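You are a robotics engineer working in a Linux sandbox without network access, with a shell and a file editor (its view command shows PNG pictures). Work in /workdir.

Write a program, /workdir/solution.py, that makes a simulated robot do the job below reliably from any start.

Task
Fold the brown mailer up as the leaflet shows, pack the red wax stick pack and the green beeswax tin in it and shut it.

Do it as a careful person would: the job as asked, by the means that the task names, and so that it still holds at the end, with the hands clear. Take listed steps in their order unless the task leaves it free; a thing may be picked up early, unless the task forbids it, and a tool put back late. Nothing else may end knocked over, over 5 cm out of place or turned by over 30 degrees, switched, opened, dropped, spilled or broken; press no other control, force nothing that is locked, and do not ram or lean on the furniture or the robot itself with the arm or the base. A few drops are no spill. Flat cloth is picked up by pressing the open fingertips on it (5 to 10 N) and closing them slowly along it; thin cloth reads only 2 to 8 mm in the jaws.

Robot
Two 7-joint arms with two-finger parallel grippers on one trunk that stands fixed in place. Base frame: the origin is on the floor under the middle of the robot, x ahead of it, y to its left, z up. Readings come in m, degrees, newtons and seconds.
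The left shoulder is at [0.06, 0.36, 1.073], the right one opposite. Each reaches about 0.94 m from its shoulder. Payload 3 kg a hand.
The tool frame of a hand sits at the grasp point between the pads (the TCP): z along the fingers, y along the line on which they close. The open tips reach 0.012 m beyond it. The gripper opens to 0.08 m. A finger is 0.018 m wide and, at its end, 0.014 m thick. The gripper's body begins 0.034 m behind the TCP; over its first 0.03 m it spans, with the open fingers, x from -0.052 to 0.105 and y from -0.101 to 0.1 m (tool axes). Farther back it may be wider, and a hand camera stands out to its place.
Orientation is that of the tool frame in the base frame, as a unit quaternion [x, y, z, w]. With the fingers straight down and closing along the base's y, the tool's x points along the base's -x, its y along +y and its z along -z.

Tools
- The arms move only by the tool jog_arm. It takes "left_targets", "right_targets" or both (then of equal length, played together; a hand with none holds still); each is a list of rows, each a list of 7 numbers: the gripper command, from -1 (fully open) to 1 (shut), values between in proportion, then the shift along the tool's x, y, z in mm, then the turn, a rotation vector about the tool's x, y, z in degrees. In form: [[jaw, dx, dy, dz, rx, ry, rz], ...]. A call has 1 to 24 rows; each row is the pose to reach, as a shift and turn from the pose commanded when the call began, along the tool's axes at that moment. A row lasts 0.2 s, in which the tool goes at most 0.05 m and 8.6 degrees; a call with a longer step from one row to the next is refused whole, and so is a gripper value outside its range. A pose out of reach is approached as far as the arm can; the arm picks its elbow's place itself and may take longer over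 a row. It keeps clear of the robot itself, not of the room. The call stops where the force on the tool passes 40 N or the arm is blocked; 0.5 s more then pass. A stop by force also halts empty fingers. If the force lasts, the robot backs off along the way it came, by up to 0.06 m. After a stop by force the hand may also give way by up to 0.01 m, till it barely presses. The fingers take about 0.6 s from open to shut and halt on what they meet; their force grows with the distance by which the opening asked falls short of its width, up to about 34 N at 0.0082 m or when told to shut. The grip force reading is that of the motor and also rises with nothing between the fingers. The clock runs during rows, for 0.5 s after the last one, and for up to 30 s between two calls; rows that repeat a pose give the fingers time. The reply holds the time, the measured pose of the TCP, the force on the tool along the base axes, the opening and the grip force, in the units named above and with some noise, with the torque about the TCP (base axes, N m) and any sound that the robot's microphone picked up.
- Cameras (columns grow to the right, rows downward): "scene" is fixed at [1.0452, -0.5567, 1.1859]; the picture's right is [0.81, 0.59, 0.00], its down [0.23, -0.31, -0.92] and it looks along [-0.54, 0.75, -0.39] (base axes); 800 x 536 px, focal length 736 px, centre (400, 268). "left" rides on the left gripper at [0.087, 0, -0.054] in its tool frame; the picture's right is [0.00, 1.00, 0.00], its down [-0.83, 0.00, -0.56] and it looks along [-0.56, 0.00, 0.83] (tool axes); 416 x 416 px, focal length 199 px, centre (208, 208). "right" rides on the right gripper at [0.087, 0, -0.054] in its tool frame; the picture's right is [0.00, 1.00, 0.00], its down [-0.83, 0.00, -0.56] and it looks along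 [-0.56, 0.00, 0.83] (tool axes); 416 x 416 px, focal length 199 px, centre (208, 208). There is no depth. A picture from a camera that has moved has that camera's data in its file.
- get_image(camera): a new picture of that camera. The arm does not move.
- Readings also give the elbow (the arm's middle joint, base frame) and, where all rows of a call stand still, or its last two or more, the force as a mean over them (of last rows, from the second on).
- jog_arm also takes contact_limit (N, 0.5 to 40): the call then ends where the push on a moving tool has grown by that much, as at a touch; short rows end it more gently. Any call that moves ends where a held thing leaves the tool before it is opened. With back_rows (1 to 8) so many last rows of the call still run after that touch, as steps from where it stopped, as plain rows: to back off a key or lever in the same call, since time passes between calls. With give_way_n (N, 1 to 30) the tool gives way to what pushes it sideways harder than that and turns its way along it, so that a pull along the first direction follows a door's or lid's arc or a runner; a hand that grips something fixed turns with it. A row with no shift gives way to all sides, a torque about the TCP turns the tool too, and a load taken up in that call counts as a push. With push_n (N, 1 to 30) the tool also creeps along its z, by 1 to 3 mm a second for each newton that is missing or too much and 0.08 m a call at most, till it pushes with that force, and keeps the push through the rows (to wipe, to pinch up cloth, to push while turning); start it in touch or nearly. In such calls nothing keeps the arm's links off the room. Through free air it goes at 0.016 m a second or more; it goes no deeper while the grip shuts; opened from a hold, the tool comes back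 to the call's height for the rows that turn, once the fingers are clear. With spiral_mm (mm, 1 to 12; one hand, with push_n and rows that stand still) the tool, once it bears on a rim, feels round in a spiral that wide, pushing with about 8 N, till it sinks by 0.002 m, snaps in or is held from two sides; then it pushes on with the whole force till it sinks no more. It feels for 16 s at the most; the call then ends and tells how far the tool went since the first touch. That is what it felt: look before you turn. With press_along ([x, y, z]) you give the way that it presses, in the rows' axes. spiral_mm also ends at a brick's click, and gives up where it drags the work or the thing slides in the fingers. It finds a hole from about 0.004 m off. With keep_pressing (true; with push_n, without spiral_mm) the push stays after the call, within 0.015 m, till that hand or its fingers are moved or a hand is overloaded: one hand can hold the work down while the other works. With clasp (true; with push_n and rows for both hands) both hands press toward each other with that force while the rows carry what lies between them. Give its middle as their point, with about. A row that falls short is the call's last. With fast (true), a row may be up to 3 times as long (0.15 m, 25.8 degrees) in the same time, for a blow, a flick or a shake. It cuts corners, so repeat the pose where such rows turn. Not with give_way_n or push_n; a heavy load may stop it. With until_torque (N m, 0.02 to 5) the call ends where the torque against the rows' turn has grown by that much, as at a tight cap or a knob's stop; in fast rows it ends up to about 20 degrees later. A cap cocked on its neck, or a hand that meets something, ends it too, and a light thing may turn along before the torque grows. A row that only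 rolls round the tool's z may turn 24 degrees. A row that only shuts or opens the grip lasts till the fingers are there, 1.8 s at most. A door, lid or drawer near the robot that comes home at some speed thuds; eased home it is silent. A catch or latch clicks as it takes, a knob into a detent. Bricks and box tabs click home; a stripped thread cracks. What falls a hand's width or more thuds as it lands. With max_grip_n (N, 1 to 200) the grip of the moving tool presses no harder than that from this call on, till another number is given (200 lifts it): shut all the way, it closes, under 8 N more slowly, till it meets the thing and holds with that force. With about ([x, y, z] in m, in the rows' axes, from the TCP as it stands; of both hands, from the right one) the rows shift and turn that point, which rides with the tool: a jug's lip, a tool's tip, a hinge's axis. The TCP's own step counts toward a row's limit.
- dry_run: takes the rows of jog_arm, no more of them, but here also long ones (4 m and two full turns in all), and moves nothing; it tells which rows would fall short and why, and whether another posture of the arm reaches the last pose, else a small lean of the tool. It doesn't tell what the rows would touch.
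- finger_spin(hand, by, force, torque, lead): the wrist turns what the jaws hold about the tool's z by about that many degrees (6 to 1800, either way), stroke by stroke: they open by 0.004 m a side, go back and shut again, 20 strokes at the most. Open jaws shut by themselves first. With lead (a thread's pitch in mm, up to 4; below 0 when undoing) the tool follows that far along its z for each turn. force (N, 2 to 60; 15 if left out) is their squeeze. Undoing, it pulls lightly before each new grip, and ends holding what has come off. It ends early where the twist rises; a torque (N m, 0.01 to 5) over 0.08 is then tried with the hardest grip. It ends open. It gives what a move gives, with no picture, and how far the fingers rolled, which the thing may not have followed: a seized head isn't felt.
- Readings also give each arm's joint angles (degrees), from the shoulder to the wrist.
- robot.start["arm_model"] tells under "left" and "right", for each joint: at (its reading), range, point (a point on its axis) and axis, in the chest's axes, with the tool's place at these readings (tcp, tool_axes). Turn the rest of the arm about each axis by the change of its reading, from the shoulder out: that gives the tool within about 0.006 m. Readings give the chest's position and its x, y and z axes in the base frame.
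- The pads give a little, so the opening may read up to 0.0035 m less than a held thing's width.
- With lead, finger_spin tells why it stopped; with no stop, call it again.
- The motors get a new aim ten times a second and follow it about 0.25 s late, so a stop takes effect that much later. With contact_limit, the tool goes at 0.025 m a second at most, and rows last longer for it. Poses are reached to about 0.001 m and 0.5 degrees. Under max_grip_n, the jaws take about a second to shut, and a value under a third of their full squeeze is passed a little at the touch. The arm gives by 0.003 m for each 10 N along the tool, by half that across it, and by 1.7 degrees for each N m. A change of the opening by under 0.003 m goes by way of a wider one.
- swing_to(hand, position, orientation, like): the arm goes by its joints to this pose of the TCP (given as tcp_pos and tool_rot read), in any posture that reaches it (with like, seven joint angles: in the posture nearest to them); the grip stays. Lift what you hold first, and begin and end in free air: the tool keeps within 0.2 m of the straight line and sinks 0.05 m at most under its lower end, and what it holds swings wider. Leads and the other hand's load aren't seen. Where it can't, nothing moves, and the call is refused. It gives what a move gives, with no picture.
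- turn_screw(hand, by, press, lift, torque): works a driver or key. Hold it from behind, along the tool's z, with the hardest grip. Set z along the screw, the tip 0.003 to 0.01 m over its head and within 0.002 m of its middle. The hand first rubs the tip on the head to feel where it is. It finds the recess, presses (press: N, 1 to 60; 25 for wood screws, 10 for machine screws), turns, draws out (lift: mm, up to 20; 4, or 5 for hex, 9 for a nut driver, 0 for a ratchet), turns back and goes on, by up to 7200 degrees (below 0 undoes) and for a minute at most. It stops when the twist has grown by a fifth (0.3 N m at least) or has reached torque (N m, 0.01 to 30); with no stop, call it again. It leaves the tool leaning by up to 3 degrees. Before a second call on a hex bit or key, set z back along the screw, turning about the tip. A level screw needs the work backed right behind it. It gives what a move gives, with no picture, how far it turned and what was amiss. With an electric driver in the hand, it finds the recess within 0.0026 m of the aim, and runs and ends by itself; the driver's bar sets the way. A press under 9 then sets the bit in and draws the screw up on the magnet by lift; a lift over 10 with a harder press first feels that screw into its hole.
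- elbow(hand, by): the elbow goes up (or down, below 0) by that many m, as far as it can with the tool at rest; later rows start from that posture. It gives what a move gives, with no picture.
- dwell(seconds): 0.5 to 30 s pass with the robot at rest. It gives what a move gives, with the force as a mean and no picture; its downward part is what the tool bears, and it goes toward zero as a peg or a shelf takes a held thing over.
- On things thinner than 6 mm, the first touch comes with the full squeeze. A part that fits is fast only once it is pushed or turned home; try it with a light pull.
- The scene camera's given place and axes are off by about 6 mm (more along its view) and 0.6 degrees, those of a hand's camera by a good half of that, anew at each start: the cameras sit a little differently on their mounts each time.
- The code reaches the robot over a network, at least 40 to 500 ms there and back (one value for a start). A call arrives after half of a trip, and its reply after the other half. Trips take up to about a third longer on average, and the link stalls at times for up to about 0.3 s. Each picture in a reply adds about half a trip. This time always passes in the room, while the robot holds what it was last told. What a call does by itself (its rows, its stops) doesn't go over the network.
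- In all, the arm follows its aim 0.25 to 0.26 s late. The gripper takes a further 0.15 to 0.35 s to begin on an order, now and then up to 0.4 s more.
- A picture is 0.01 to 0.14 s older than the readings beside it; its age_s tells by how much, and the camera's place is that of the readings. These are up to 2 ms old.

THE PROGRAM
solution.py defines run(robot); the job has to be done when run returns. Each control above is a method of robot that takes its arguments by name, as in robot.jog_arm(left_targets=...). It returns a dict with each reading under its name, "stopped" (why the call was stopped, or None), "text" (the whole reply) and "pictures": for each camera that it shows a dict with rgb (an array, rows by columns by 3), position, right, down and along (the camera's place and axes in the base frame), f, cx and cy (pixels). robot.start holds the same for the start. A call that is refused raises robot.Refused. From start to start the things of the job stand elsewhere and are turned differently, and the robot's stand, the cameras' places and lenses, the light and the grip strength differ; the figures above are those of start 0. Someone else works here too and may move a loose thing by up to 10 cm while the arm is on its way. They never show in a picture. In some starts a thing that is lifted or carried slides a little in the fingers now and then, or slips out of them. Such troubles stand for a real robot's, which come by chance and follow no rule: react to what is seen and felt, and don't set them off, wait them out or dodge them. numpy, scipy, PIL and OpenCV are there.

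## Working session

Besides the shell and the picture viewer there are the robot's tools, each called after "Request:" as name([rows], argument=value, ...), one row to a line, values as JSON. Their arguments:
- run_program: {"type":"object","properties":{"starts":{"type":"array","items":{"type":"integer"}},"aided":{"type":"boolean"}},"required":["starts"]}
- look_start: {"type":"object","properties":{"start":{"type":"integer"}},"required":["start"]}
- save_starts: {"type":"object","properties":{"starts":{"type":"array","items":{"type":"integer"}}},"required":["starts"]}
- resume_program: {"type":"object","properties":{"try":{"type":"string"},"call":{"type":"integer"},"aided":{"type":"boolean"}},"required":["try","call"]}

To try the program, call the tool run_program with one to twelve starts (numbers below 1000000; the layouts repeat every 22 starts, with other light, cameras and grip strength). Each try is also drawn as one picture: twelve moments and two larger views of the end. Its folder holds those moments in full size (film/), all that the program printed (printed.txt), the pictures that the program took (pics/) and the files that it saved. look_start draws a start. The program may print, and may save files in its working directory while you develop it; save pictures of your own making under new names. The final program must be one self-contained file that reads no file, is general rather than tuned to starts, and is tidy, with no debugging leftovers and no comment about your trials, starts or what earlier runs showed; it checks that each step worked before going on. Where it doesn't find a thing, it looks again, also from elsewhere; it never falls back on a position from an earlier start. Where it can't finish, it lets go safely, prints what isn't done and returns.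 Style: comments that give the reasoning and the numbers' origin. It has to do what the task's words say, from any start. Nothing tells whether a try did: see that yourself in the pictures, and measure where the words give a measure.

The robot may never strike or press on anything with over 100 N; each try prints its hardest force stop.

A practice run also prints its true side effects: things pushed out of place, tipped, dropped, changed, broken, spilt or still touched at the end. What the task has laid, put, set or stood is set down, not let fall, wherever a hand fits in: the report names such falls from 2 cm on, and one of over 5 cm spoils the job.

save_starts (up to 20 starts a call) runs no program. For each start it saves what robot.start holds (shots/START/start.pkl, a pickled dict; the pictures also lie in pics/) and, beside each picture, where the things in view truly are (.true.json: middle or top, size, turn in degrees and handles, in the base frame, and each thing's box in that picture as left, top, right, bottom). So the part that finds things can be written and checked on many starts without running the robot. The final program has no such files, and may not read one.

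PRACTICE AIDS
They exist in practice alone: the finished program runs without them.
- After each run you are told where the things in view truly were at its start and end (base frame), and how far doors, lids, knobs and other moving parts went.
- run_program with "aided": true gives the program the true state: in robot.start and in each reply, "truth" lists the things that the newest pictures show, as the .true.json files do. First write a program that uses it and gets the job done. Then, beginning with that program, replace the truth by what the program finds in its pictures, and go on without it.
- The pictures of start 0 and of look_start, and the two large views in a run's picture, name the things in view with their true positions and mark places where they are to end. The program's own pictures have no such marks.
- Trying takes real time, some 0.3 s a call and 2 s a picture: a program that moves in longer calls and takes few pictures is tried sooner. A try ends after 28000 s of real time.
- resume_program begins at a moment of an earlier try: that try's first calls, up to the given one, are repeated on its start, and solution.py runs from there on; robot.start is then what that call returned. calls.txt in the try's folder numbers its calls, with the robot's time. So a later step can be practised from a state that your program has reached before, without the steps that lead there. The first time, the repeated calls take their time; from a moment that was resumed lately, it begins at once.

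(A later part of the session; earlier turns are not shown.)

```bash
cd /workdir; cat src/d_robot.py
```

```text
from c_sight import *  #DEV


# ---------------------------------------------------------------------------------------------
# The robot
# ---------------------------------------------------------------------------------------------

TIP = T((0, 0, 12))  # the fingertips' end, from the TCP
DOWN = A([0., 0., -1.])
# Rows of Arm.balls: 6 fingers, 14 gripper body, then its box, camera, stalk and grip, the wrist, the links.
FINGERS, OWN_CAMERA, LINKS = 6, [21, 22], 23
# The forked forearm as spheres: mm to the side of the wrist, mm back from it, radius.
FOREARM = A([(0, 0, 52), (40, 0, 52), (80, 0, 50), (85, 60, 40), (70, 120, 40), (30, 180, 52), (0, 240, 60), (0, 310, 60)])
# A resting hand waits in front of its shoulder, with its camera on the table's middle.
REST = {h: T((380, 330 * s, 1000), axes(DOWN, (-cd(55), s * sd(55), 0))) for h, s in zip(HANDS, (1, -1))}


@functools.cache
def hand_balls(opening, side):
    """Spheres that cover a hand and its wrist, in the frame of its fingertips."""
    balls = [(0, s * (opening / 2 + y), -d, r) for s in (-1, 1) for y, d, r in ((7, 9, 9), (9, 23, 10), (13, 37, 13))]
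    balls += [(0, y, -d, r) for y in np.linspace(-77, 77, 7) for d, r in ((68, 23), (96, 28))]
    balls += [(-36, 0, -76, 22), (88, 0, -82, 22), (55, 0, -100, 16), (0, 68 * side, -145, 24)]
    balls += [(0, 0, -d, 46) for d in (150, 185, 220, 256)]
    return A(balls, float)


class Arm:
    """Kinematics of one arm, from the model that the robot gives at the start. q may be a stack of joint sets."""

    def __init__(self, start, hand):
        model = start['arm_model'][hand]
        chest = T(A(start['chest position']) * 1000, A(start['chest axes']).T)
        self.side = 1 if hand == 'left' else -1
        self.at, self.range = A(model['at']), A(model['range'])
        self.tool = chest @ T(A(model['tcp']) * 1000, axes(model['tool_axes'][2], model['tool_axes'][0])) @ TIP
        axis, point = unit(A(model['axis']) @ chest[:3, :3].T), apply(chest, A(model['point']) * 1000)
        self.lines = np.stack([np.c_[axis, np.zeros(7)], np.c_[point, np.ones(7)]], -1)
        self.twist = A([T(np.cross(p, a), np.cross(np.eye(3), a)) for a, p in zip(axis, point)])
        self.twist[:, 3, 3] = 0

    def forward(self, q):
        """The hand's pose, and each joint's axis and a point on it."""
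        d = np.radians(q - self.at)[..., None, None]
        F = np.eye(4) + np.sin(d) * self.twist + (1 - np.cos(d)) * (self.twist @ self.twist)
        for i in range(1, 7):
            F[..., i, :, :] = F[..., i - 1, :, :] @ F[..., i, :, :]
        placed = F[..., :3, :] @ self.lines
        return F[..., 6, :, :] @ self.tool, placed[..., 0], placed[..., 1]

    def jacobian(self, M, axis, point):
        return np.concatenate([cross(axis, M[..., None, :3, 3] - point) / 1000, .3 * axis], -1)

    def inverse(self, q, goal):
        """The joints near q that reach goal, and the miss in mm (a radian counts as 300)."""
        for _ in range(7):
            M, axis, point = self.forward(q)
            D = goal[..., :3, :3] @ M[..., :3, :3].swapaxes(-1, -2)
            turn = D[..., [2, 0, 1], [1, 2, 0]] - D[..., [1, 2, 0], [2, 0, 1]]
            miss = np.concatenate([(goal - M)[..., :3, 3] / 1000, .15 * turn], -1)
            if np.abs(miss).max() < 3e-4:
                break
            J = self.jacobian(M, axis, point)
            dq = np.degrees(J @ np.linalg.solve(J.swapaxes(-1, -2) @ J + 1e-4 * np.eye(6), miss[..., None]))[..., 0]
            q = np.clip(q + dq / np.maximum(1, np.abs(dq).max(-1, keepdims=True) / 15), *self.range.T)
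        return q, np.linalg.norm(miss, axis=-1) * 1000

    def follow(self, q, goal):
        """The joints after a straight move to goal, and the worst miss on the way."""
        M, worst = self.forward(q)[0], 0
        n = int(max(gap(M, goal) / A([50, 12]))) + 1
        for k in range(n):
            q, miss = self.inverse(q, lerp(M, goal, (k + 1) / n))
            worst = max(worst, miss)
        return q, worst

    def elbow_out(self, q):
        """How far the elbow is swung outward about the line from the shoulder to the wrist."""
        point = self.forward(q)[2]
        line, elbow = unit(point[..., 4, :] - point[..., 0, :]), point[..., 3, :] - point[..., 0, :]
        out = unit(cross(line, DOWN))
        return np.degrees(np.arctan2(self.side * (elbow * out).sum(-1), (elbow * cross(line, out)).sum(-1)))

    def postures(self, goal):
        """Joint sets that reach goal, with the elbow swung outward by 10 to 85 degrees."""
        q = A([-25., 40, 55, 115, -30, 65, -45])  # hand down over the table, far from all limits
        q, _ = self.follow(q, T(goal[:3, 3], axes(goal[:3, 2], self.forward(q)[0][:3, 0])))
        q[6] = -45
        start, swings, q = self.forward(q)[0], A([40, 55, 25, 70, 10, 85]), np.tile(q, (6, 1))
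        for _ in range(12):
            # Along the joint motion that leaves the hand at rest.
            idle = np.linalg.svd(self.jacobian(*self.forward(q)))[0][..., -1]
            now = self.elbow_out(q)
            rate = (self.elbow_out(q + .1 * idle) - now) / .1
            q, _ = self.inverse(np.clip(q + idle * np.clip((swings - now) / rate, -14, 14)[:, None], *self.range.T), start)
        x, y, _ = (goal[:3, 0] @ self.forward(q)[0][:, :3, :3]).T
        q[:, 6] = wrap(q[:, 6] - self.side * np.degrees(np.arctan2(y, x)) + 45) - 45
        # The shoulder reaches the same place with its second joint bent the other way.
        q = np.vstack([q, q * (1, -1, 1, 1, 1, 1, 1) - 180 * np.sign(q) * (1, 0, 1, 0, 0, 0, 0)])
        q, miss = self.inverse(q, goal)
        return q[(miss < 1) & (self.margin(q) > 3)]

    def margin(self, q):
        return np.minimum(q - self.range[:, 0], self.range[:, 1] - q).min(-1)

    def balls(self, q, opening):
        """Spheres that cover the arm from the elbow on."""
        M, axis, point = self.forward(q)
        hand = hand_balls(opening, self.side)
        elbow, wrist, along, fork = point[..., 3:4, :], point[..., 4:5, :], axis[..., 4:5, :], -self.side * axis[..., 5:6, :]
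        along = along * np.sign((along * (wrist - elbow)).sum(-1, keepdims=True))
        centres = np.concatenate([hand[:, :3] @ M[..., :3, :3].swapaxes(-1, -2) + M[..., None, :3, 3],
                                  wrist + FOREARM[:, :1] * fork - FOREARM[:, 1:2] * along,
                                  (wrist + M[..., None, :3, 3] - 219 * M[..., None, :3, 2]) / 2, elbow], -2)
        radii = np.concatenate([hand[:, 3], FOREARM[:, 2], (50, 75)])
        return np.concatenate([centres, np.broadcast_to(radii[:, None], (*centres.shape[:-1], 1))], -1)


class Rig:
    """The robot, moved by poses in the base frame, and what it knows of its surroundings."""
    real = True

    def __init__(self, robot):
        self.robot, self.last = robot, dict(robot.start)
        self.arms = {h: Arm(robot.start, h) for h in HANDS}
        self.cameras = {name: Camera(name) for name in ('scene', *HANDS)}
        self.cmd = {h: self.pose(h) for h in HANDS}
        self.open = {h: 80 for h in HANDS}
        self.box, self.goods = Mailer('the mailer'), make_goods()
        self.held = None    # the good that a hand carries
        self.table = None   # pose of the table top's middle
        self.fixed = []     # blocks round the leaflet and the furniture
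        self.postures = []  # the joints in which the coming step may begin, best first
        self.arrived = None  # called once the hands are there
        self.clicks = 0

    def take(self, reply):
        self.last = {k: v for k, v in self.last.items() if 'mean' not in k} | reply
        self.clicks += bool(re.search('heard:.*click', reply['text']))
        return reply

    def pose(self, h):
        return T(A(self.last[h + '_tcp_pos']) * 1000, Rotation.from_quat(self.last[h + '_tool_rot']).as_matrix()) @ TIP

    def joints(self, h):
        return A(self.last[h + '_joint angles'])

    def width(self, h):
        return self.last[h + '_gripper_width'] * 1000

    def force(self, h):
        return A(self.last.get(h + '_mean force', self.last[h + '_ft_force']))

    def balls(self, h):
        return self.arms[h].balls(self.joints(h), self.width(h))

    def dwell(self, seconds):
        self.take(self.robot.dwell(seconds=seconds))

    def view(self, name, picture=None):
        picture = picture or self.take(self.robot.get_image(camera=name))['pictures'][name]
        balls = [np.delete(self.balls(h), OWN_CAMERA if h == name else [], 0) for h in HANDS]
        return View(self.cameras[name], picture, np.vstack(balls))

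    def jog(self, rows, **options):
        """One call of jog_arm through these poses; gives why it stopped early, if it did."""
        for h, poses in rows.items():
            jaw = float(np.clip(1 - self.open[h] / 40, -1, 1))
            steps = [TIP @ inv(self.cmd[h]) @ M @ inv(TIP) for M in poses]
            options[h + '_targets'] = [[jaw, *D[:3, 3].tolist(), *Rotation.from_matrix(D[:3, :3]).as_rotvec(degrees=True).tolist()]
                                       for D in steps]
        stopped = self.take(self.robot.jog_arm(**options))['stopped']
        self.cmd.update({h: poses[-1] for h, poses in rows.items()})
        if stopped:
            # After a stop the robot counts from where the hands really are.
            both = 'passed its limit' in stopped or 'left the tool' in stopped
            self.cmd.update({h: self.pose(h) for h in (HANDS if both else rows)})
        for h in rows:
            if (gap(self.cmd[h], self.pose(h)) > A([14, 5])).any():  # more than 40 N would bend the arm
                self.cmd[h], stopped = self.pose(h), 'the arm fell short'
        return stopped

    def move(self, paths, step=40, turn=8, opening=None, hold=0, **options):
        """Take each hand through its poses, at most step mm and turn degrees a row, then hold some rows."""
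        rows = rows_of(self, paths, opening, step, turn)
        rows += [rows[-1]] * hold
        done = jolts = 0
        while done < len(rows):
            left = len(rows) - done
            batch, before = rows[done:done + (left if left <= 24 else min(24, left - 4))], dict(self.cmd)
            stopped = self.jog({h: [row[h] for row in batch] for h in paths}, **options)
            if not stopped:
                done += len(batch)
                continue
            row = re.search(r'row (\d+)', stopped)
            good = int(row[1]) - 1 if row else len(batch) - 1
            done += good
            if 'passed its limit' in stopped:
                # A brief jolt, as when a finger sticks and slips, lifts both hands: bring them back gently.
                jolts += 2 if any(h + ' hand' in stopped for h in paths) else 1
                before.update(batch[good - 1] if good else {})
                n = min(24, int(max(gap(self.cmd[h], before[h])[0] for h in HANDS) / 1.5) + 2)
                if jolts > 3 or self.jog({h: [lerp(self.cmd[h], before[h], (k + 1) / n) for k in range(n)] for h in HANDS}):
                    raise Amiss('a hand met something')
            elif 'left the tool' in stopped and self.held is None and jolts < 6:
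                jolts += 1  # card that was leaning on a finger has come off it
            else:
                raise Amiss(stopped)

    def nudge(self, h, shift, **options):
        self.move({h: T(shift) @ self.cmd[h]}, **options)

    def settle(self, h, goal):
        """Go to goal with the height true to 0.5 mm, which friction in the joints doesn't give at once."""
        self.move({h: goal}, step=1, hold=1)
        for _ in range(3):
            high = self.pose(h)[2, 3] - goal[2, 3]
            if abs(high) < .5:
                break
            self.nudge(h, .8 * high * DOWN, step=.7, hold=1)

    def press(self, h, newtons, way=DOWN, rate=3.5, most=5, step=.7, travel=13):
        """Creep along way until the hand pushes with that force; rate is the stiffness in N/mm."""
        gone = 0
        for _ in range(7):
            lack = newtons + self.force(h) @ way
            if lack < .15 * newtons:
                return
            if gone > travel:
                break
            gone += min(lack / rate, most)
            self.nudge(h, way * min(lack / rate, most), step=step, hold=2)
        if lack > .5 * newtons:
            raise Amiss('there was nothing to press on')

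    def room(self, balls):
        """Gap to the table top, the leaflet and the furniture."""
        return min((balls[..., 2] - balls[..., 3]).min() - TABLE, block_gap(self.fixed, balls))

    def route(self, h, goal, q_goal, others):
        """The lowest way up, across and down that is clear.

        Gives its clearance, the poses above its start and its goal, and the joints at the latter."""
        arm = self.arms[h]
        things = [b for t in (self.box, *self.goods) if t is not self.held for b in t.blocks()]

        def clear(qs):
            balls = arm.balls(A(qs), self.open[h])
            return min(self.room(balls), block_gap(things, balls), clearance(balls, others))

        def ladder(q, M):
            rungs, least = [(0, q, M)], min(clear([q]), 30)
            for k, z in enumerate((70, 140, 210, 280)):
                for back in (0, 60):
                    above = T((-back * (k + 1) / 2, 0, z)) @ M
                    p, miss = arm.follow(q, above)
                    if miss < 1 and arm.margin(p) > 3 and clear(np.linspace(q, p, 5)[1:]) > least - 3:
                        rungs.append((z + back, p, above))
                        break
            return rungs

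        best = -np.inf,
        ways = itertools.product(ladder(self.joints(h), self.cmd[h]), ladder(q_goal, goal))
        for a, b in sorted(ways, key=lambda way: way[0][0] + way[1][0]):
            least = clear(np.linspace(a[1], b[1], 15))
            if least > best[0] + 2:
                best = least, a[2], b[2], b[1]
            if least > 35:
                break
        return best

    def enter(self, poses):
        """Bring the hands, one after the other, to where a step begins; a hand without work rests."""
        poses, known = REST | poses, {}

        def routes_to(joints, order):
            at = {h: self.joints(h) for h in HANDS}
            for h in order:
                if np.abs(joints[h] - at[h]).max() > 1:
                    key = h, *joints[h], *at[other(h)]
                    if key not in known:
                        others = self.arms[other(h)].balls(at[other(h)], self.open[other(h)])
                        known[key] = self.route(h, poses[h], joints[h], others)
                    at[h] = joints[h]
                    yield h, *known[key]

        best, routes = -np.inf, []
        for joints, order in itertools.product(self.postures[:12], (HANDS, HANDS[::-1])):
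            way = list(routes_to(joints, order))
            least = min([r[1] for r in way], default=99)
            if least > best + 3:
                best, routes = least, way
            if best > 20:
                break
        self.note('  routes', [(h, round(d), round(a[2, 3] - self.cmd[h][2, 3]), round(b[2, 3] - poses[h][2, 3])) for h, d, a, b, q in routes])  #DEV
        if best < 0:
            raise Blocked('the way there is not free')
        for h, _, start, end, q in routes:
            if start is not self.cmd[h]:
                self.move({h: start})
            self.take(self.robot.swing_to(hand=h, position=(apply(end, -TIP[:3, 3]) / 1000).tolist(), like=q.tolist(),
                                          orientation=Rotation.from_matrix(end[:3, :3]).as_quat().tolist()))
            self.cmd[h] = end if max(gap(end, self.pose(h))) < 5 else self.pose(h)
            if self.cmd[h] is not poses[h]:
                self.move({h: poses[h]})
        if self.arrived:
            self.arrived()


class Blocked(Amiss):
    """The arms can't get from where they are to where the step begins."""


def rows_of(g, paths, opening, step, turn):
    """Cut the hands' paths into rows that they go through together, and note the opening asked."""
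    paths = {h: [path] if isinstance(path, np.ndarray) else path for h, path in paths.items()}
    if opening is not None:
        g.open.update(opening if isinstance(opening, dict) else dict.fromkeys(paths, opening))
    at, rows = g.cmd, []
    for i in range(max(map(len, paths.values()))):
        to = {h: path[min(i, len(path) - 1)] for h, path in paths.items()}
        n = max(1, int(np.ceil(max(max(gap(at[h], to[h]) / A([step, turn])) for h in to) - 1e-6)))
        rows += [{h: lerp(at[h], to[h], (k + 1) / n) for h in to} for k in range(n)]
        at = to
    return rows


# ---------------------------------------------------------------------------------------------
# Rehearsal: every step is first run without the robot, to choose hands, postures and the place
# ---------------------------------------------------------------------------------------------

class Ghost:
    """Stands in for the Rig in a step, and only notes where the hands go and where they press down."""
    real = False

    def __init__(self, g, step, *args):
        self.cmd, self.open = dict(g.cmd), dict(g.open)
        self.working, self.first, self.track, self.pressed = [], {}, [], []
        step(self, *args)

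    def enter(self, poses):
        self.working, self.first = list(poses), REST | poses
        self.cmd.update(self.first)
        self.track.append((dict(self.cmd), dict(self.open)))

    def move(self, paths, opening=None, **_):
        for row in rows_of(self, paths, opening, 50, 15):
            self.cmd.update(row)
            if max(max(gap(row[h], self.track[-1][0][h]) / A([15, 5])) for h in row) > 1 or self.open != self.track[-1][1]:
                self.track.append((dict(self.cmd), dict(self.open)))

    def settle(self, h, goal):
        self.move({h: goal})

    def press(self, h, newtons, way=DOWN, *_, **__):
        if way is DOWN:
            self.pressed += [apply(self.cmd[h], (0, s * (self.open[h] / 2 + 7), 0)) for s in (-1, 1)]

    def nudge(self, *_, **__):
        pass

    def dwell(self, seconds):
        pass

    def st(self, *_):  #DEV
        pass  #DEV

    def swept(self):
        """Spheres that cover all that the hands pass through."""
        balls = np.vstack([carried(cmd[h], hand_balls(opening[h], 1 if h == 'left' else -1))
                           for cmd, opening in self.track for h in self.working])
        return balls[np.unique(np.round(balls / (8, 8, 8, 1)), axis=0, return_index=True)[1]]


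def tracks(g, h, ghost):
    """For each posture in which the hand can begin a step: its margin, its joints, its spheres throughout.

    The margin is the least of: twice the degrees left to a joint's limit, the degrees by which the
    fastest joint stays under 70 between two poses, and the mm between the links and the room."""
    arm = g.arms[h]
    near, miss = arm.follow(g.joints(h), ghost.first[h])
    firsts = [near] if miss < 1 and gap(g.cmd[h], ghost.first[h])[1] < 50 else []
    if h in ghost.working or not firsts:
        firsts += list(arm.postures(ghost.first[h]))
    if not firsts:
        return []
    q, at, margin, balls = A(firsts), None, np.full(len(firsts), 50.), []
    for cmd, opening in ghost.track:
        if cmd[h] is not at:
            at, before, alive = cmd[h], q.copy(), margin > -15
            if not alive.any():
                return []
            q[alive], miss = arm.inverse(q[alive], at)
            margin[alive] = np.min([margin[alive], 2 * arm.margin(q[alive]) - 4 - miss, 70 - np.abs(q - before)[alive].max(1)], 0)
            now = arm.balls(q, opening[h])
        balls.append(now)
    return [(min(least, g.room(b[:, LINKS:]) - 5), first, b) for least, first, b in zip(margin, firsts, np.stack(balls, 1)) if least > -15]


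def plans(g, ghost):
    """Postures for a rehearsed step, best first: (their least margin, the joints of each arm)."""
    found = []
    for left, right in itertools.product(*(sorted(tracks(g, h, ghost), key=lambda t: -min(t[0], 30))[:6] for h in HANDS)):
        apart = min(clearance(left[2][:, LINKS:], right[2]), clearance(left[2], right[2][:, LINKS:])) - 10
        margins, joints = (left[0], right[0], apart), dict(zip(HANDS, (left[1], right[1])))
        effort = sum(np.abs(q - g.joints(h))[:3].max() / 40 + abs(g.arms[h].elbow_out(q) - 35) / 20 for h, q in joints.items())
        found.append((min(*margins, 22) + np.minimum(margins, 40).sum() / 10 - effort, min(margins), joints))
    return [f[1:] for f in sorted(found, key=lambda f: -f[0])] or [(-99, None)]


def margin_of(g, step, *args):
    return plans(g, Ghost(g, step, *args))[0][0]
```

```bash
cd /workdir; sed -n 1,300p src/e_steps.py
```

```text
from d_robot import *  #DEV


# ---------------------------------------------------------------------------------------------
# Hand poses at the mailer
# ---------------------------------------------------------------------------------------------

def facing(B, p, lean=0, cam=-1, edge=0):
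    """A hand that closes along X, leans toward +Y and has its camera toward cam * Y.

    p is the middle between the tips or, with edge, their edge on the side edge * Y."""
    R = axes((0, -sd(lean), -cd(lean)), (0, cam, 0))
    return B @ T(A(p, float) - R[:, 0] * 9 * edge * cam, R)


def outward(B, m, x, y, z, lean=0):
    """A hand on side m that closes along X and leans outward, its camera to the front."""
    return B @ T((m * x, y, z), axes((-m * sd(lean), 0, -cd(lean)), (0, -1, 0)))


def from_side(B, m, x, y, z, lean=62):
    """A hand that comes in low from side m and closes along Y, its camera on top."""
    return B @ T((m * x, y, z), axes((-m * sd(lean), 0, -cd(lean)), (0, 0, 1)))


def on_flap(B, m, x, y, z):
    """A hand over the side flap m that leans away from the box, to leave room for the other."""
    return facing(B @ T(R=rot_z(-90 * m)), (-m * y, x, z), 20, 1, 1)


def on_wall(hinge, out, r, a):
    """(y, z) on the outer face of a panel that lay toward out * Y, r from its crease, raised by a."""
    return hinge + out * (r * cd(a) + CARD / 2 * sd(a)), CARD / 2 + r * sd(a) - CARD / 2 * cd(a)


def before_front(B, x, r, a, lean):
    return facing(B, (x, *on_wall(-51.5, -1, r, a)), -lean, -1, 1)


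def behind_back(B, r, a, lean, cam=1):
    return facing(B, (0, *on_wall(51.5, 1, r, a)), lean, cam, -1)


# ---------------------------------------------------------------------------------------------
# Holding down and lifting a flat panel
# ---------------------------------------------------------------------------------------------

def bear_on(g, h, touching, newtons=24):
    """Come down on the card slowly enough not to jolt, and press."""
    g.move({h: up(touching, -2)}, step=1.2, hold=2)
    g.press(h, newtons)


def hold_flap(g, B, h, m):
    g.move({h: on_flap(B, m, 168, 0, CARD + 7)}, opening=64)
    bear_on(g, h, on_flap(B, m, 168, 0, CARD), 25)


def brace(g, h, way):
    """Lean the holding hand 2.6 mm (6 N) against the push to come, so that the blank can't slide."""
    g.nudge(h, 2.6 * way, step=1, hold=1)
    g.press(h, 23)


def let_go(g, h, z=100):
    g.move({h: [up(g.cmd[h], d) for d in (2, 5, 10, z)]})


def toggle(g, h, edge, way, arc, away, far=6):
    """Raise a flat panel by its end: no finger gets under it, but friction on the cut edge lifts it.

    edge: the tip against the panel's end on the table; way: along the panel toward its crease;
    arc(d): the rising path of a tip that is aimed d beyond the end. Gives that d."""
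    def at(z, back):
        return T((0, 0, z) - back * way) @ edge

    for _ in range(3):
        g.move({h: at(7, far)}, step=20)
        g.move({h: at(3, far)}, step=1.5)
        g.move({h: at(3, 5)}, step=6)
        g.settle(h, at(.7, 3.5))
        g.press(h, 11, way, 2.3, 8, travel=16)
        d = (g.cmd[h] - edge)[:3, 3] @ way + 2 if g.real else 4.5
        g.st(f'squeeze {d:.1f}')  #DEV
        g.move({h: arc(d)[:3]}, step=2)
        g.move({h: arc(d)[3:]}, step=8, hold=1)
        g.st('toggled')  #DEV
        if not g.real or np.linalg.norm(g.force(h)) > 2:  # the crease pushes back on the finger
            return d
        g.move({h: away}, step=15)
    raise Amiss('a panel would not rise')


# ---------------------------------------------------------------------------------------------
# Front and back wall. A crease rests at 0.58 of its largest bend, or up to 17 degrees below.
# P is the hand that folds and H the one that holds.
# ---------------------------------------------------------------------------------------------

def start_front(g, B, P):
    """Bend the front wall to 134, so that it rests at about 75."""
    H, x = other(P), 45 if P == 'right' else -45

    def hold(z, y=16):
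        return facing(B, (0, y, z), 20, 1, 1)

    def edge(y, z):
        return facing(B, (0, y, z), 0, -1, 1)

    def push(r, a, lean=0, x=0):
        return before_front(B, x, r, a, lean)

    g.enter({P: edge(-140, 150), H: hold(150, 60)})
    g.move({H: [hold(40), hold(9)], P: [edge(-125, 40), edge(-118, 7)]}, opening={H: 60, P: 40})
    bear_on(g, H, hold(CARD), 20)
    brace(g, H, -B[:3, 1])
    r = 60 - toggle(g, P, edge(-111.5, 0), B[:3, 1], lambda d: [push(60 - d, a) for a in (2, 5, 10, 20, 30, 38)],
                    [push(75, 40), push(75, 10)])
    # Bent to 51 it stays open by 20, enough to come at its face from below.
    g.move({P: [push(r, 45), push(r + 1, 51), push(r + 3, 51), push(62, 49), push(70, 40, 5), push(70, 15, 20, x), push(64, 11, 20, x)]}, step=12)
    g.st('let go')  #DEV
    g.move({P: [push(*p, x) for p in ((57, 13, 20), (54, 22, 20), (52, 35, 22), (50, 50, 26), (47, 65, 28))]}, step=6)
    g.move({P: [push(45, a, 28, x) for a in (80, 95, 110, 125, 134)]}, step=10, hold=6)
    g.st('134')  #DEV
    g.move({P: [push(45, a, 28, x) for a in (120, 105, 90, 75, 58)]}, step=12)
    g.move({P: [push(70, 52, 20, x), facing(B, (0, -120, 130), -10)], H: [hold(20), hold(130, 110)]})


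def start_back(g, B, P):
    """Hold the back wall down and lift the base off it by the front crease.

    Lifting the far end instead would bend the lid's crease, which is the weaker."""
    H = other(P)

    def hold(z):
        return facing(B, (0, 106, z), 28, 1, 1)

    def lift(r, a, lean):
        return facing(B, (0, *on_wall(51.5, -1, r, a)), -lean, 1, 1)

    g.enter({P: facing(B, (0, -120, 150), 0, 1), H: hold(130)})
    g.move({H: [hold(40), hold(9)], P: [facing(B, (0, -100, z), 0, 1, 1) for z in (70, 10)]}, opening={H: 60, P: 40})
    bear_on(g, H, hold(CARD), 20)
    brace(g, H, -B[:3, 1])
    r = 104.5 - toggle(g, P, facing(B, (0, -53, 0), 0, 1, 1), B[:3, 1],
                       lambda d: [lift(104.5 - d, a, 0) for a in (1.5, 3, 6, 12, 20)] + [lift(104.5 - d, 30, 4)],
                       [lift(150, 25, 0), lift(152, 4, 0)], far=46)
    g.move({P: [lift(r + d, a, lean) for d, a, lean in ((0, 40, 8), (0, 50, 12), (1, 60, 16), (1, 68, 18), (1, 78, 20))]}, step=10)
    g.dwell(4)
    g.st('78')  #DEV
    g.move({P: [lift(r + 3, 60, 20), lift(r + 5, 45, 20), lift(125, 38, 15)]}, step=12)
    g.move({H: [hold(15), facing(B, (0, 160, 90), 15, 1, 1), facing(B, (0, 170, 220), 0, 1, 1)],
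            P: [lift(160, 38, 10), facing(B, (0, -120, 170), 0, 1), facing(B, (0, -120, 220), 0, 1)]}, step=25)


def on_raised_flap(B, m, a, z=0):
    """The holding hand on side flap m while the base is raised by a about the back crease."""
    y, height = on_wall(51.5, -1, 87, a)
    return on_flap(B, m, 185, y + 42, height + CARD + z)


def raise_back(g, B, P, m, cam):
    """Press the base flat again, which raises the lid's end, and push that over to 126."""
    H = other(P)

    def at_tuck(a, lean, out=0):
        # The finger's face, 22 mm above its tip, meets the end of the tuck flap, 214.5 from the crease.
        return facing(B, (0, 51.5 + 214.5 * cd(a) + out - 22 * sd(lean), 214.5 * sd(a) - 22 * cd(lean)), lean, cam, -1)

    g.enter({H: on_raised_flap(B, m, 50, 140), P: facing(B, (0, 200, 240), 0, cam)})
    g.move({H: on_raised_flap(B, m, 50, 10), P: g.cmd[P]}, opening={H: 56, P: 0})
    g.move({H: [on_raised_flap(B, m, a) for a in (45, 35, 25, 15, 5)]}, step=8)
    bear_on(g, H, on_raised_flap(B, m, 0))
    g.st('side')  #DEV
    g.move({P: [up(at_tuck(33, 5, 24), 60), at_tuck(33, 10, 20)]}, step=30)
    g.move({P: [at_tuck(*p) for p in ((35, 24), (45, 25), (55, 25), (65, 20), (78, 15), (90, 12))]
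            + [behind_back(B, 190, *p, cam) for p in ((102, 8), (115, 2), (133, -4))]}, step=18)
    g.dwell(3)
    g.st('126')  #DEV
    g.move({P: [behind_back(B, 195, *p, cam) for p in ((110, 6), (92, 16), (75, 25), (58, 30))] + [facing(B, (0, 205, 235), 0, cam)]}, step=30)
    let_go(g, H)


def crease_back(g, B, P, m):
    """Press the back wall over to about 154, so that it rests upright."""
    H = other(P)
    g.enter({P: facing(B, (0, 205, 235), 0, 1), H: on_raised_flap(B, m, 0, 100)})
    g.move({H: on_raised_flap(B, m, 0, 7), P: g.cmd[P]}, opening={H: 56, P: 0})
    bear_on(g, H, on_raised_flap(B, m, 0))
    g.move({P: [facing(B, (0, y, z), lean, 1) for y, z, lean in ((207, 125, 0), (170, 82, 24), (125, 47, 45))]}, step=25)
    g.move({P: [behind_back(B, 50, *p) for p in ((80, 45), (95, 36), (110, 25), (128, 18))]}, step=10)
    g.move({P: behind_back(B, 50, 141, 12)}, step=3, hold=1)
    g.press(P, 19, B[:3, :3] @ (0, -sd(146), cd(146)), 2, 4, 1.5, travel=20)
    g.dwell(5)
    g.st('152')  #DEV
    g.move({P: [behind_back(B, 50, *p) for p in ((140, 14), (130, 18), (110, 28), (90, 40), (75, 45))]}, step=8, hold=2)
    g.move({P: [facing(B, (0, y, z), lean, 1) for y, z, lean in ((120, 80, 35), (150, 160, 15), (150, 270, 0))]})
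    let_go(g, H)


def crease_front(g, B, P, m):
    """Press the front wall over to about 154, so that it rests upright."""
    def push(r, a, lean=28):
        return before_front(B, m * 20, r, a, lean)

    g.enter({P: facing(B, (m * 20, -140, 130), 0, -1, 1), other(P): on_flap(B, -m, 168, 0, 130)})
    hold_flap(g, B, other(P), -m)
    g.move({P: [push(85, 30, 20), push(52, 35, 24)] + [push(45, a) for a in (50, 65, 80, 95, 110, 128)]}, step=12, opening=40)
    g.move({P: push(45, 141)}, step=3, hold=1)
    g.press(P, 20, B[:3, :3] @ (0, sd(146), cd(146)), 2, 4, 1.5, travel=20)
    g.dwell(5)
    g.st('152')  #DEV
    g.move({P: [push(45, a) for a in (140, 130, 115, 100, 85, 66)]}, step=8)
    g.move({P: facing(B, (m * 60, -120, 110), -10)})
    let_go(g, other(P))


# ---------------------------------------------------------------------------------------------
# Ears and side walls
# ---------------------------------------------------------------------------------------------

def one_finger(B, m, end, p, lean, yaw):
    """The open hand on side m, turned by yaw from closing along X; p is the tip that works at this end."""
    R = rot_z(m * yaw) @ axes((0, sd(lean), -cd(lean)), (0, -1, 0))
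    return B @ T((A(p, float) + 47 * end * A([cd(yaw), sd(yaw), 0])) * (m, 1, 1), R)


def on_ear(B, m, end, a):
    """A fingertip on the outer face of the front (end = -1) or back ear, folded by a.

    It stays low: a higher push would tip the wall and dig the ear's corner into the flap."""
    if end > 0:
        r, z, lean, yaw = np.interp(a, (55, 100, 140), (46, 41, 38)), 18, 28, np.clip(85 - 1.1 * a, 0, 85)
    else:
        r, z, lean, yaw = np.interp(a, (55, 100, 140), (44, 38, 36)), 19, np.interp(a, (100, 160), (28, 5)), 90
    n = A([sd(a), end * cd(a)])
    depth = CARD / 2 + 7 * abs(n @ (cd(yaw), sd(yaw))) + 9 * cd(lean) * abs(n @ (-sd(yaw), cd(yaw)))
    return one_finger(B, m, end, (*((85, end * 51.5) + r * A([cd(a), -end * sd(a)]) + n * depth), z), lean, yaw)


def fold_ear(g, B, P, m, end):
    """Sweep an ear in to 165."""
    way_in = (180, 90, 125, 18), (165, 100, 70, 24), (145, 108, 30, 28), (125, 106, 19, 28)
    way_in = [one_finger(B, m, end, (x, end * y, z), lean, 88) for x, y, z, lean in way_in]
    g.enter({P: way_in[0], other(P): on_flap(B, -m, 168, 0, 130)})
    hold_flap(g, B, other(P), -m)
    g.move({P: way_in[1:]}, opening=80, step=30)
    g.move({P: [on_ear(B, m, end, a) for a in (*range(-10, 160, 15), 165)]}, step=10)
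    g.dwell(2)
    g.st('165')  #DEV
    g.move({P: [on_ear(B, m, end, a) for a in (150, 135, 120, 105, 90)]}, step=8)
    g.move({P: [one_finger(B, m, end, p, lean, 45 - 45 * end) for p, lean in (((125, end * 12, 30), 28), ((175, -20, 95), 15))]}, step=25)
    let_go(g, other(P))


def square_walls(g, B, P, m):
    """Push both walls up to 87. The side walls latch only between them if they don't lean inward."""
    def at_lid(y, z):
        return facing(B, (m * 25, y, z), -8, -1, -1)

    g.enter({P: facing(B, (m * 60, -95, 110), -15), other(P): on_flap(B, -m, 168, 0, 130)})
    hold_flap(g, B, other(P), -m)
    g.move({P: before_front(B, m * 35, 50, 62, 15)}, opening=40)
    g.move({P: [before_front(B, m * 35, r, a, 15) for r, a in ((48, 80), (46, 87))]}, step=3, hold=2)
    g.st('front up')  #DEV
    g.move({P: before_front(B, m * 35, 46, 78, 15)}, step=3)
    g.move({P: [facing(B, (m * 35, -80, 90), -15), facing(B, (m * 25, -20, 240), -8), at_lid(135, 240), at_lid(135, 185)]})
    g.move({P: [at_lid(85, 195), at_lid(56, 195)]}, step=8, hold=2)
    g.st('back up')  #DEV
    g.move({P: at_lid(80, 195)}, step=6)
    g.move({P: at_lid(85, 245)})
    let_go(g, other(P))


ROLLING = 44  # opening of the hand that rolls a side wall over


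def astride(B, m, z, lean):
    """The outer finger's inner corner on the upright outer wall, at height z."""
    return outward(B, m, 91 - ROLLING / 2 * cd(lean), -22, z + ROLLING / 2 * sd(lean), lean)


def roll_side(g, B, P, m, second):
    """Raise a side flap, roll its inner wall over the ears and press it into its slot.

    The other hand holds the far flap or, for the second side, the finished wall."""
    H, rise = other(P), 3 if second else 13  # the first side lifts the box a little as it rolls

    def tip(x, z, lean=0):
        # The inner finger's edge at (x, z).
        return outward(B, m, x + (ROLLING / 2 + 14) * cd(lean), -22, z - (ROLLING / 2 + 14) * sd(lean), lean)

    def arc(d, angles=(2, 5, 10, 20, 32, 45)):
        # The 6.7 mm strip turns about half as far as the inner wall.
        return [tip(149.4 + 6.7 * cd(a / 2) + (57.9 - d) * cd(a) + .8 * sd(a), 1.5 + 6.7 * sd(a / 2) + (57.9 - d) * sd(a) - .8 * cd(a))
                for a in angles]

    def on_top(z):
        return outward(B, -m, 85 + 47, -22, z)

    g.enter({P: tip(220, 140), H: on_top(130) if second else on_flap(B, -m, 168, 0, 130)})
```

```bash
cd /workdir; sed -n 300,560p src/e_steps.py
```

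```text
    g.enter({P: tip(220, 140), H: on_top(130) if second else on_flap(B, -m, 168, 0, 130)})
    if second:
        g.move({H: on_top(71)}, opening=80, step=20)
        bear_on(g, H, on_top(64.5), 25)
    else:
        hold_flap(g, B, H, -m)
    g.move({P: tip(223, 30)}, opening=ROLLING)
    g.nudge(H, 2.6 * m * B[:3, 0], step=1)
    d = toggle(g, P, tip(214, 0), -m * B[:3, 0], arc, [tip(215, 50), tip(225, 30)])
    g.move({P: arc(d, (58, 70))}, step=8, hold=1)
    g.move({P: [tip(182, 62), tip(205, 55), tip(222, 30), tip(219, 4)]}, step=15)
    g.st('let go')  #DEV
    # Now the end stands off the table: get under it, and wipe up and over with the finger's side.
    g.move({P: [tip(213, 4), tip(207, 13, 5), tip(195, 24, 12), tip(178, 33, 18), tip(163, 41, 22)]}, step=8)
    g.move({P: [tip(x, z + k * rise, lean) for x, z, k, lean in ((151, 54, .4, 25), (136, 73, .8, 28), (116, 85, 1, 30), (90, 87, .8, 30))]}, step=10)
    g.st('3/4')  #DEV
    g.move({P: [tip(62, 80 + .3 * rise, 30), astride(B, m, 42, 30)]}, step=8)
    g.st('level')  #DEV
    g.move({H: [up(g.cmd[H], 6), T(-50 * m * B[:3, 0]) @ up(g.cmd[H], 50)]}, step=25)
    g.move({P: [astride(B, m, 34, 20), astride(B, m, 26, 8), astride(B, m, 25, 0)]}, step=4, turn=3)
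    g.st('down')  #DEV
    if g.real:
        latch(g, B, P, m)
    g.move({P: astride(B, m, 100, 0)}, step=25)


def latch(g, B, h, m):
    """Pinch the double wall shut, which puts its tab over the slot, and press it home with the palm."""
    clicks = g.clicks
    for opening in (8.8, 9.6, 8):  # the wall is 9.7 thick; the opening decides where the tab lands
        g.move({h: g.cmd[h]}, opening=opening, hold=5, max_grip_n=200)
        g.move({h: astride(B, m, 19, 0)}, step=2, hold=2)
        for newtons in (16, 21, 25, 28, 30, 30, 30, 30):
            # Give way to side forces, which would jam the tab.
            F = g.force(h)
            g.nudge(h, (*F[:2] / 2.6, -min(3, (newtons - F[2]) / 3)), step=1.5, hold=2)
            g.st(f'bear {g.width(h):.1f} c{g.clicks - clicks}')  #DEV
            if g.clicks > clicks and newtons > 25:
                break
        g.move({h: astride(B, m, 21, 0)}, step=3, hold=1)
        g.move({h: g.cmd[h]}, opening=30, hold=2)
        if g.clicks > clicks:
            return
        g.move({h: astride(B, m, 27, 0)}, step=3)


# ---------------------------------------------------------------------------------------------
# Wings and lid
# ---------------------------------------------------------------------------------------------

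def fold_wing(g, B, P, m):
    """Push a wing round to the front of the upright lid and pinch it flat there; it rests at 100."""
    H = other(P)

    def at(x, y, z=108):
        return from_side(B, m, x, y, z)

    def push(a, r):
        return at(81.2 + r * cd(a) + 1.5 * sd(a), 85.5 - r * sd(a) + 1.5 * cd(a))

    def hold(z):
        return facing(B, (-m * 42, -51.5, z))

    g.enter({P: at(175, 90, 150), H: facing(B, (-m * 42, -60, 130))})
    g.move({H: hold(68)}, opening=60)
    bear_on(g, H, hold(61.5), 25)
    g.move({P: [at(150, 97, 120), at(116, 95)]}, opening=40, step=20)
    g.move({P: [push(a, 35) for a in (0, 15, 30, 45)]}, step=5)
    g.move({P: [push(60, 38), push(75, 41), push(90, 43), at(66, 43), at(48, 47)]}, step=7)
    g.move({P: at(48, 48)}, opening=8, hold=3, max_grip_n=200)
    g.dwell(4)
    g.st('pinched')  #DEV
    g.move({P: g.cmd[P]}, opening=40)
    g.move({P: [at(66, 44), at(95, 44), at(130, 30, 130)]}, step=12)
    let_go(g, H, 70)


def across(B, m, y, z, lean=0):
    """A hand that closes along Y and leans to the front, its camera toward side m."""
    return B @ T((m * 20, y, z), axes((0, sd(lean), -cd(lean)), (m, 0, 0)))


def on_ridge(B, m, lid, tuck, lean):
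    """Fingers 32 apart astride the crease between lid and tuck flap, one tip on each."""
    n = A([(cd(a), sd(a)) for a in (lid, lid + tuck)])
    ridge = 51.5 - 99.7 * sd(lid), 62.3 + 99.7 * cd(lid)
    return across(B, m, *(ridge + np.linalg.solve(n, CARD / 2 + 16 * (n @ (cd(lean), sd(lean))) * (-1, 1))), lean)


def shut_lid(g, B, P, m):
    """Tip the tuck flap forward by its edge, steer it in behind the front wall and press the lid down."""
    H = other(P)

    def hold(z):
        return from_side(B, -m, 86.5 - 9 * cd(68), -10, z + 9 * sd(68), 68)

    def on_rim(a, dz=0):
        # The front finger follows the flap's edge from where it was seen to its arc about the crease.
        seen = (inv(g.box.pose) @ g.box.slabs()['tuck'][0] @ (0, 54, 0, 1))[1] - 51.5 if g.real else 0
        return across(B, m, 90.5 - 54 * sd(a) + 1.5 * cd(a) + seen * max(0, 1 - a / 20), 162 + 54 * cd(a) + 1.5 * sd(a) + dz)

    g.enter({P: on_rim(0, 40), H: hold(110)})
    g.move({H: hold(71), P: on_rim(0, 7)}, opening={H: 46, P: 66}, step=20)
    bear_on(g, H, hold(64.5), 22)
    g.move({P: on_rim(0, -1)}, step=1.2, hold=1)
    g.st('on rim')  #DEV
    g.move({P: [on_rim(a, -1) for a in (10, 20, 30, 40)]}, step=3)
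    g.st('40')  #DEV
    g.move({P: [on_rim(a) for a in (50, 62, 75, 90)] + [across(B, m, 41, 152)]}, step=6, hold=1)
    g.move({P: g.cmd[P]}, opening=32)
    g.st('closed')  #DEV
    # Bent to 120, the flap's edge passes inside the front wall's top while the lid is at 60.
    for p in (8, 112, 0), (20, 112, 3), (35, 115, 10), (50, 119, 18), (60, 120, 22), (68, 114, 22):
        g.move({P: on_ridge(B, m, *p)}, step=6)
    g.st('68')  #DEV
    g.move({P: g.cmd[P]}, opening=44)
    g.move({P: across(B, m, -40, 90, 5)}, step=5)
    g.move({P: across(B, m, -40, 70)}, step=4)
    g.move({P: across(B, m, -40, 63)}, step=1.5, hold=1)
    g.press(P, 12, most=2)
    g.dwell(4)
    g.st('pressed')  #DEV
    # The flap has pushed the front wall out a little on its way in: ease that upright again.
    g.move({P: [across(B, m, -40, 75), across(B, m, -105, 75), across(B, m, -105, 48)]}, step=20)
    g.move({P: across(B, m, -88, 48)}, step=2, hold=2)
    g.st('tidied')  #DEV
    g.move({P: [across(B, m, -100, 48), across(B, m, -100, 130)]}, step=20)
    g.move({H: [up(g.cmd[H], 8), from_side(B, -m, 140, -10, 130, 68)]})


# ---------------------------------------------------------------------------------------------
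# Moving the mailer from B to B2
# ---------------------------------------------------------------------------------------------

def slide_blank(g, B, B2, P, turns):
    """Take the flat blank along between two shut hands, set in opposite corners of ear and side flap.

    They push on the flaps' long edges when they turn it, so the sense of the turn picks the corners."""
    sense = 1 if wrap(yaw_of(B2) - yaw_of(B)) < 0 else -1

    def both(F, z, slack):
        poses = {}
        for h, m, turn in zip((P, other(P)), (-1, 1), turns):
            half = A([14, 9] if turn % 180 else [9, 14])  # of the two shut tips
            corner = (A([132, 53]) + half + slack) * (m, m * sense)
            poses[h] = F @ T((*corner, z), axes(DOWN, (cd(turn), sd(turn), 0)))
        return poses

    g.enter(both(B, 110, 9))
    g.move(both(B, 8, 9), opening=0, step=25)
    g.move(both(B, 3, 9), step=1.5)
    for h, pose in both(B, 1, 9).items():
        g.settle(h, pose)
    low = {h: (g.cmd[h] - pose)[2, 3] for h, pose in both(B, 1, 9).items()}
    way = [both(lerp(B, B2, t), 1, .8) for t in np.linspace(0, 1, 9)]
    g.move({h: up(way[0][h], low[h]) for h in HANDS}, step=2)
    g.st('caged')  #DEV
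    g.move({h: [up(w[h], low[h]) for w in way] for h in HANDS}, step=3, hold=1)
    g.st('slid')  #DEV
    g.move(both(B2, 3, 6), step=3)
    g.move(both(B2, 110, 9))


def pinch_and_drag(g, h, grasp, clear, B, B2):
    """grasp and clear are the hand's poses on a wall and off it, in the mailer's frame."""
    g.enter({h: up(B @ clear, 60)})
    g.move({h: [B @ clear, B @ grasp]}, opening=36, step=25)
    g.move({h: g.cmd[h]}, opening=0, max_grip_n=20)
    g.move({h: [up(lerp(B, B2, t) @ grasp, 1) for t in np.linspace(0, 1, 5)] + [B2 @ grasp]}, step=8, turn=3, hold=1)
    g.st('dragged')  #DEV
    g.move({h: g.cmd[h]}, opening=36, max_grip_n=200)
    g.move({h: [B2 @ clear, up(B2 @ clear, 60)]}, step=25)


def drag_by_front(g, B, B2, h, m, a):
    """Pinch the front wall, which stands at the angle a, beside its notch."""
    grasp, clear = (T((25, -51.5 - r * cd(a), 1.5 + r * sd(a)), axes((0, cd(a), -sd(a)), (m, 0, 0))) for r in (40, 80))
    pinch_and_drag(g, h, grasp, clear, B, B2)


def drag_by_side(g, B, B2, h, m):
    pinch_and_drag(g, h, *(outward(np.eye(4), m, 85, -15, z) for z in (38, 80)), B, B2)


# ---------------------------------------------------------------------------------------------
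# The goods
# ---------------------------------------------------------------------------------------------

GRIP_HEIGHT = 6  # of the fingertips over a good's underside


def over(M, turn, offset, z):
    """A hand over the good that lies at M, turned about it and shifted toward its own camera."""
    return M @ T(R=rot_z(turn)) @ T((offset, 0, GRIP_HEIGHT + z), axes(DOWN, (1, 0, 0)))


def grip(g, M, good, h, turn, offset):
    g.enter({h: over(M, turn, offset, 110)})
    g.move({h: over(M, turn, offset, 24)}, opening=good.width + 20)
    g.move({h: over(M, turn, offset, 0)}, step=8, hold=1)
    g.move({h: g.cmd[h]}, opening=0, max_grip_n=20)
    if g.real:
        g.held = good
        check_grip(g, h)


def check_grip(g, h):
    g.real and g.st(f'grip {g.width(h):.1f}')  #DEV
    if g.real and abs(g.width(h) + 1 - g.held.width) > 4:  # the pads give about 1 mm
        name, g.held = g.held.name, None
        raise Amiss(f'{name} is not in the hand')


def release(g, h, opening):
    g.move({h: g.cmd[h]}, opening=opening, hold=2, max_grip_n=200)
    g.held = None


def set_aside(g, M, M2, good, h, turn, height):
    """Carry a good from M to M2, no higher over the table than the things in between ask for."""
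    grip(g, M, good, h, turn, 0)
    g.move({h: [over(M, turn, 0, height), over(M2, turn, 0, height), over(M2, turn, 0, 6)]}, step=20)
    g.move({h: over(M2, turn, 0, 0)}, step=2, hold=1)
    check_grip(g, h)
    release(g, h, good.width + 20)
    g.move({h: over(M2, turn, 0, 110)})


def pick_up(g, M, good, h, turn):
    # The pack is held 8 mm off its middle, so that the hand clears the lid with the pack right at the back.
    offset = 8 if good.colour == 'red' else 0
    grip(g, M, good, h, turn, offset)
    g.move({h: [over(M, turn, offset, z) for z in (9, 100)]}, step=25)
    check_grip(g, h)


def lay_in(g, B, good, h, m, shift):
    """Lay the pack from front to back on side m, or the tin beside it.

    The palm keeps the tips 17 mm or more over the table, and the tin's finger has to end above the
    pack, so the goods are let go about 1 cm over the floor. shift makes up for where the good sits
    in the hand."""
    x, z, lean = (34, 17, -10) if good.colour == 'red' else (-21, 22.5, 0)

    def at(dz):
        return outward(B, m, x, -6 + shift[0], z + dz, lean)

    g.enter({h: at(110)})
    check_grip(g, h)
    g.move({h: at(70)}, step=25)
    g.move({h: at(0)}, step=6, hold=1)
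    g.st('down')  #DEV
    release(g, h, good.width + 7.5)
    g.move({h: [at(70), at(110)]}, step=20)
```

```bash
cd /workdir; cat src/f_places.py src/g_track.py
```

```text
from e_steps import *  #DEV


# ---------------------------------------------------------------------------------------------
# Where on the table each stage is done
# ---------------------------------------------------------------------------------------------

AMPLE = 16  # a margin, as tracks() counts it, beyond which no better way is sought
EITHER_HAND = [(h,) for h in HANDS]
OWN_SIDE = [('left', -1), ('right', 1)]
ANY_SIDE = OWN_SIDE + [(h, -m) for h, m in OWN_SIDE]


class Fold:
    """A step with the ways in which it can be done, the angles it should leave, and the least that will do."""

    def __init__(self, name, step, ways, leaves, least):
        self.name, self.step, self.ways, self.leaves, self.least = name, step, ways, leaves, least
        self.zones = {}  # for each way what the hands sweep and where they press down, in the mailer's frame
        self.way = None  # the best one at the place chosen

    def zone(self, g, way):
        if way not in self.zones:
            ghost = Ghost(g, self.step, np.eye(4), *way)
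            self.zones[way] = ghost.swept(), A(ghost.pressed)
        return self.zones[way]


class Stage:
    """Folds that are made at one place.

    easy: the pose (x, y, yaw) at which the arms reach them best, as they do at its mirror image.
    scale: how far from it the reach gets poor."""

    def __init__(self, easy, scale, folds):
        self.easy, self.scale, self.folds = A(easy), A(scale), folds
        self.shape, self.place = {}, None

    def strain(self, x, y, yaw):
        return min(np.linalg.norm((A(p) - self.easy) / self.scale) for p in ((x, y, yaw), (x, -y, -180 - yaw)))


def make_stages():
    """The leaflet's order: front and back wall, ears, side walls, and after the goods wings and lid."""
    stages = [
        Stage((530, -20, -48), (110, 140, 28), [
            Fold('the front wall', start_front, EITHER_HAND, {'front': 73}, {'front': 60})]),
        Stage((490, -20, -50), (90, 130, 14), [
            Fold('the back wall', start_back, EITHER_HAND, {'tilt': 36, 'back': 0}, {}),
            Fold('the back wall', raise_back, [(h, m, cam) for cam in (1, -1) for h, m in ANY_SIDE], {'tilt': 0, 'back': 64}, {'back': 48}),
            Fold('the back wall', crease_back, ANY_SIDE, {'back': 90}, {'back': 76})]),
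        Stage((590, -30, -84), (80, 140, 20), [
            Fold('the front wall', crease_front, OWN_SIDE[::-1], {'front': 90}, {'front': 80}),
            *(Fold(f'the {h} {wall} ear', fold_ear, [(h, m, end)], {('ear', m, end): 90, wall: 82}, {('ear', m, end): 65})
              for h, m in OWN_SIDE[::-1] for end, wall in ((1, 'back'), (-1, 'front'))),
            Fold('the front and back wall', square_walls, OWN_SIDE, {'front': 87, 'back': 87}, {'front': 78, 'back': 80}),
            *(Fold(f'the {h} side wall', roll_side, [(h, m, h == 'right')], {(part, m): 90 for part in ('outer', 'top', 'inner')},
                   {('outer', m): 80, ('top', m): 70}) for h, m in OWN_SIDE)]),
        Stage((560, -30, -86), (90, 140, 20), [
            *(Fold(f'the {h} wing', fold_wing, [(h, m)], {('wing', m): 100}, {('wing', m): 80}) for h, m in OWN_SIDE[::-1]),
            Fold('the lid', shut_lid, OWN_SIDE[::-1], {'lid': 90, 'tuck': 90}, {'lid': 84, 'tuck': 75})])]
    for before, stage in zip(stages, stages[1:]):
        stage.shape = before.shape | {k: a for fold in before.folds for k, a in fold.leaves.items()}
    return stages


def inside_table(g, points):
    """How far inside the table's edge the outermost point lies."""
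    return (TABLE_HALF - np.abs(apply(inv(g.table), points)[..., :2])).min()


def outline_balls(shape, radius=0):
    """Small spheres along the edges of the mailer with these angles, in its own frame."""
    box = Mailer('')
    box.state.update(shape)
    points = np.vstack([apply(inv(box.pose) @ F, np.c_[p, np.zeros(len(p))])
                        for F, outline, _ in box.slabs().values() for p in [np.vstack([rim(outline, 25)[0], outline])]])
    return np.c_[points, np.full(len(points), radius)]


def clear_ways(g, fold, B):
    """The ways that keep 8 mm off the leaflet and the furniture and press 25 mm inside the table's edge."""
    return [way for way in fold.ways for swept, pressed in [fold.zone(g, way)]
            if inside_table(g, apply(B, pressed)) > 25 and block_gap(g.fixed, carried(B, swept)) > 8]


def rate(g, stage, B, beat=-100):
    """The least margin of a stage's folds at B, each made in its best way, and those ways."""
    least, chosen = 99, []
    for fold in stage.folds:
        best = -99, fold.ways[0]
        for way in clear_ways(g, fold, B):
            best = max(best, (margin_of(g, fold.step, B, *way), way), key=lambda b: b[0])
            if best[0] >= AMPLE:
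                break
        least = min(least, best[0])
        chosen.append(best[1])
        g.rated.append(round(best[0]))  #DEV
        if least <= beat:
            break
    return least, chosen


def find_place(g, stage, here):
    """Choose the stage's place: here if that will do, else the most easily reached one that is clear."""
    outline, base = outline_balls(stage.shape), grid((-88, 88), (-51, 51))
    g.rated = []  #DEV
    (best, ways), place, tried = rate(g, stage, here), here, []
    g.note('   here', np.round([*here[:2, 3], yaw_of(here)]), g.rated)  #DEV
    spots = itertools.product(range(380, 760, 15), range(-240, 241, 15), range(-170, -9, 5))
    for spot in sorted(spots, key=lambda p: stage.strain(*p) + abs(p[2] - yaw_of(here)) / 90):
        if best >= 13 or len(tried) == (6 if best > 8 else 14) or stage.strain(*spot) > 3:
            break
        B = on_table(*spot)
        if any(np.linalg.norm((A(spot) - p) / (45, 45, 9)) < 1 for p in tried) or inside_table(g, apply(B, base)) < 15:
            continue
        if block_gap(g.fixed, carried(B, outline)) < 15 or not all(clear_ways(g, fold, B) for fold in stage.folds):
            continue
        tried.append(spot)
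        g.rated = []  #DEV
        margin, its_ways = rate(g, stage, B, best)
        g.note('   spot', spot, round(stage.strain(*spot), 1), g.rated)  #DEV
        if margin > best:
            best, place, ways = margin, B, its_ways
    stage.place = place
    for fold, way in zip(stage.folds, ways):
        fold.way = way
    return best


def fence(leaflet, table):
    """Blocks round the leaflet's board and stand, and round what may stand beside and behind the table."""
    return [(leaflet @ T(R=rot_x(LEAFLET_SLOPE)) @ T((0, 154, -3)), A([212, 156, 4])),
            (leaflet @ T((0, 62, 0)), A([212, 62, 8])),
            (leaflet @ T((0, 90, 100)), A([212, 35, 100])),
            (table @ T((TABLE_HALF[0] + 235, 240, 0)), A([200, 300, 115])),
            (table @ T((0, TABLE_HALF[1] + 130, 0)), A([900, 100, 900]))]
from f_places import *  #DEV


def observe(g, thing, expect=None):
    raise NotImplementedError


def locate_all(g, views):
    if g.table is None:
        g.box.put_at(search(views, 'brown', *pattern_of(g.box, 6, 24), range(-180, 180, 5), 6)[1])
    fit(g.box, views, dict(x=30, y=30, yaw=10), (30, 20, 14, 9, 6, 4, 4), calibrate=True)
    leaflet = find_leaflet(views)[1]
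    g.table = find_table(views, leaflet, [g.box])[1]
    g.fixed = fence(leaflet, g.table)
    g.leaflet = leaflet  #DEV
```

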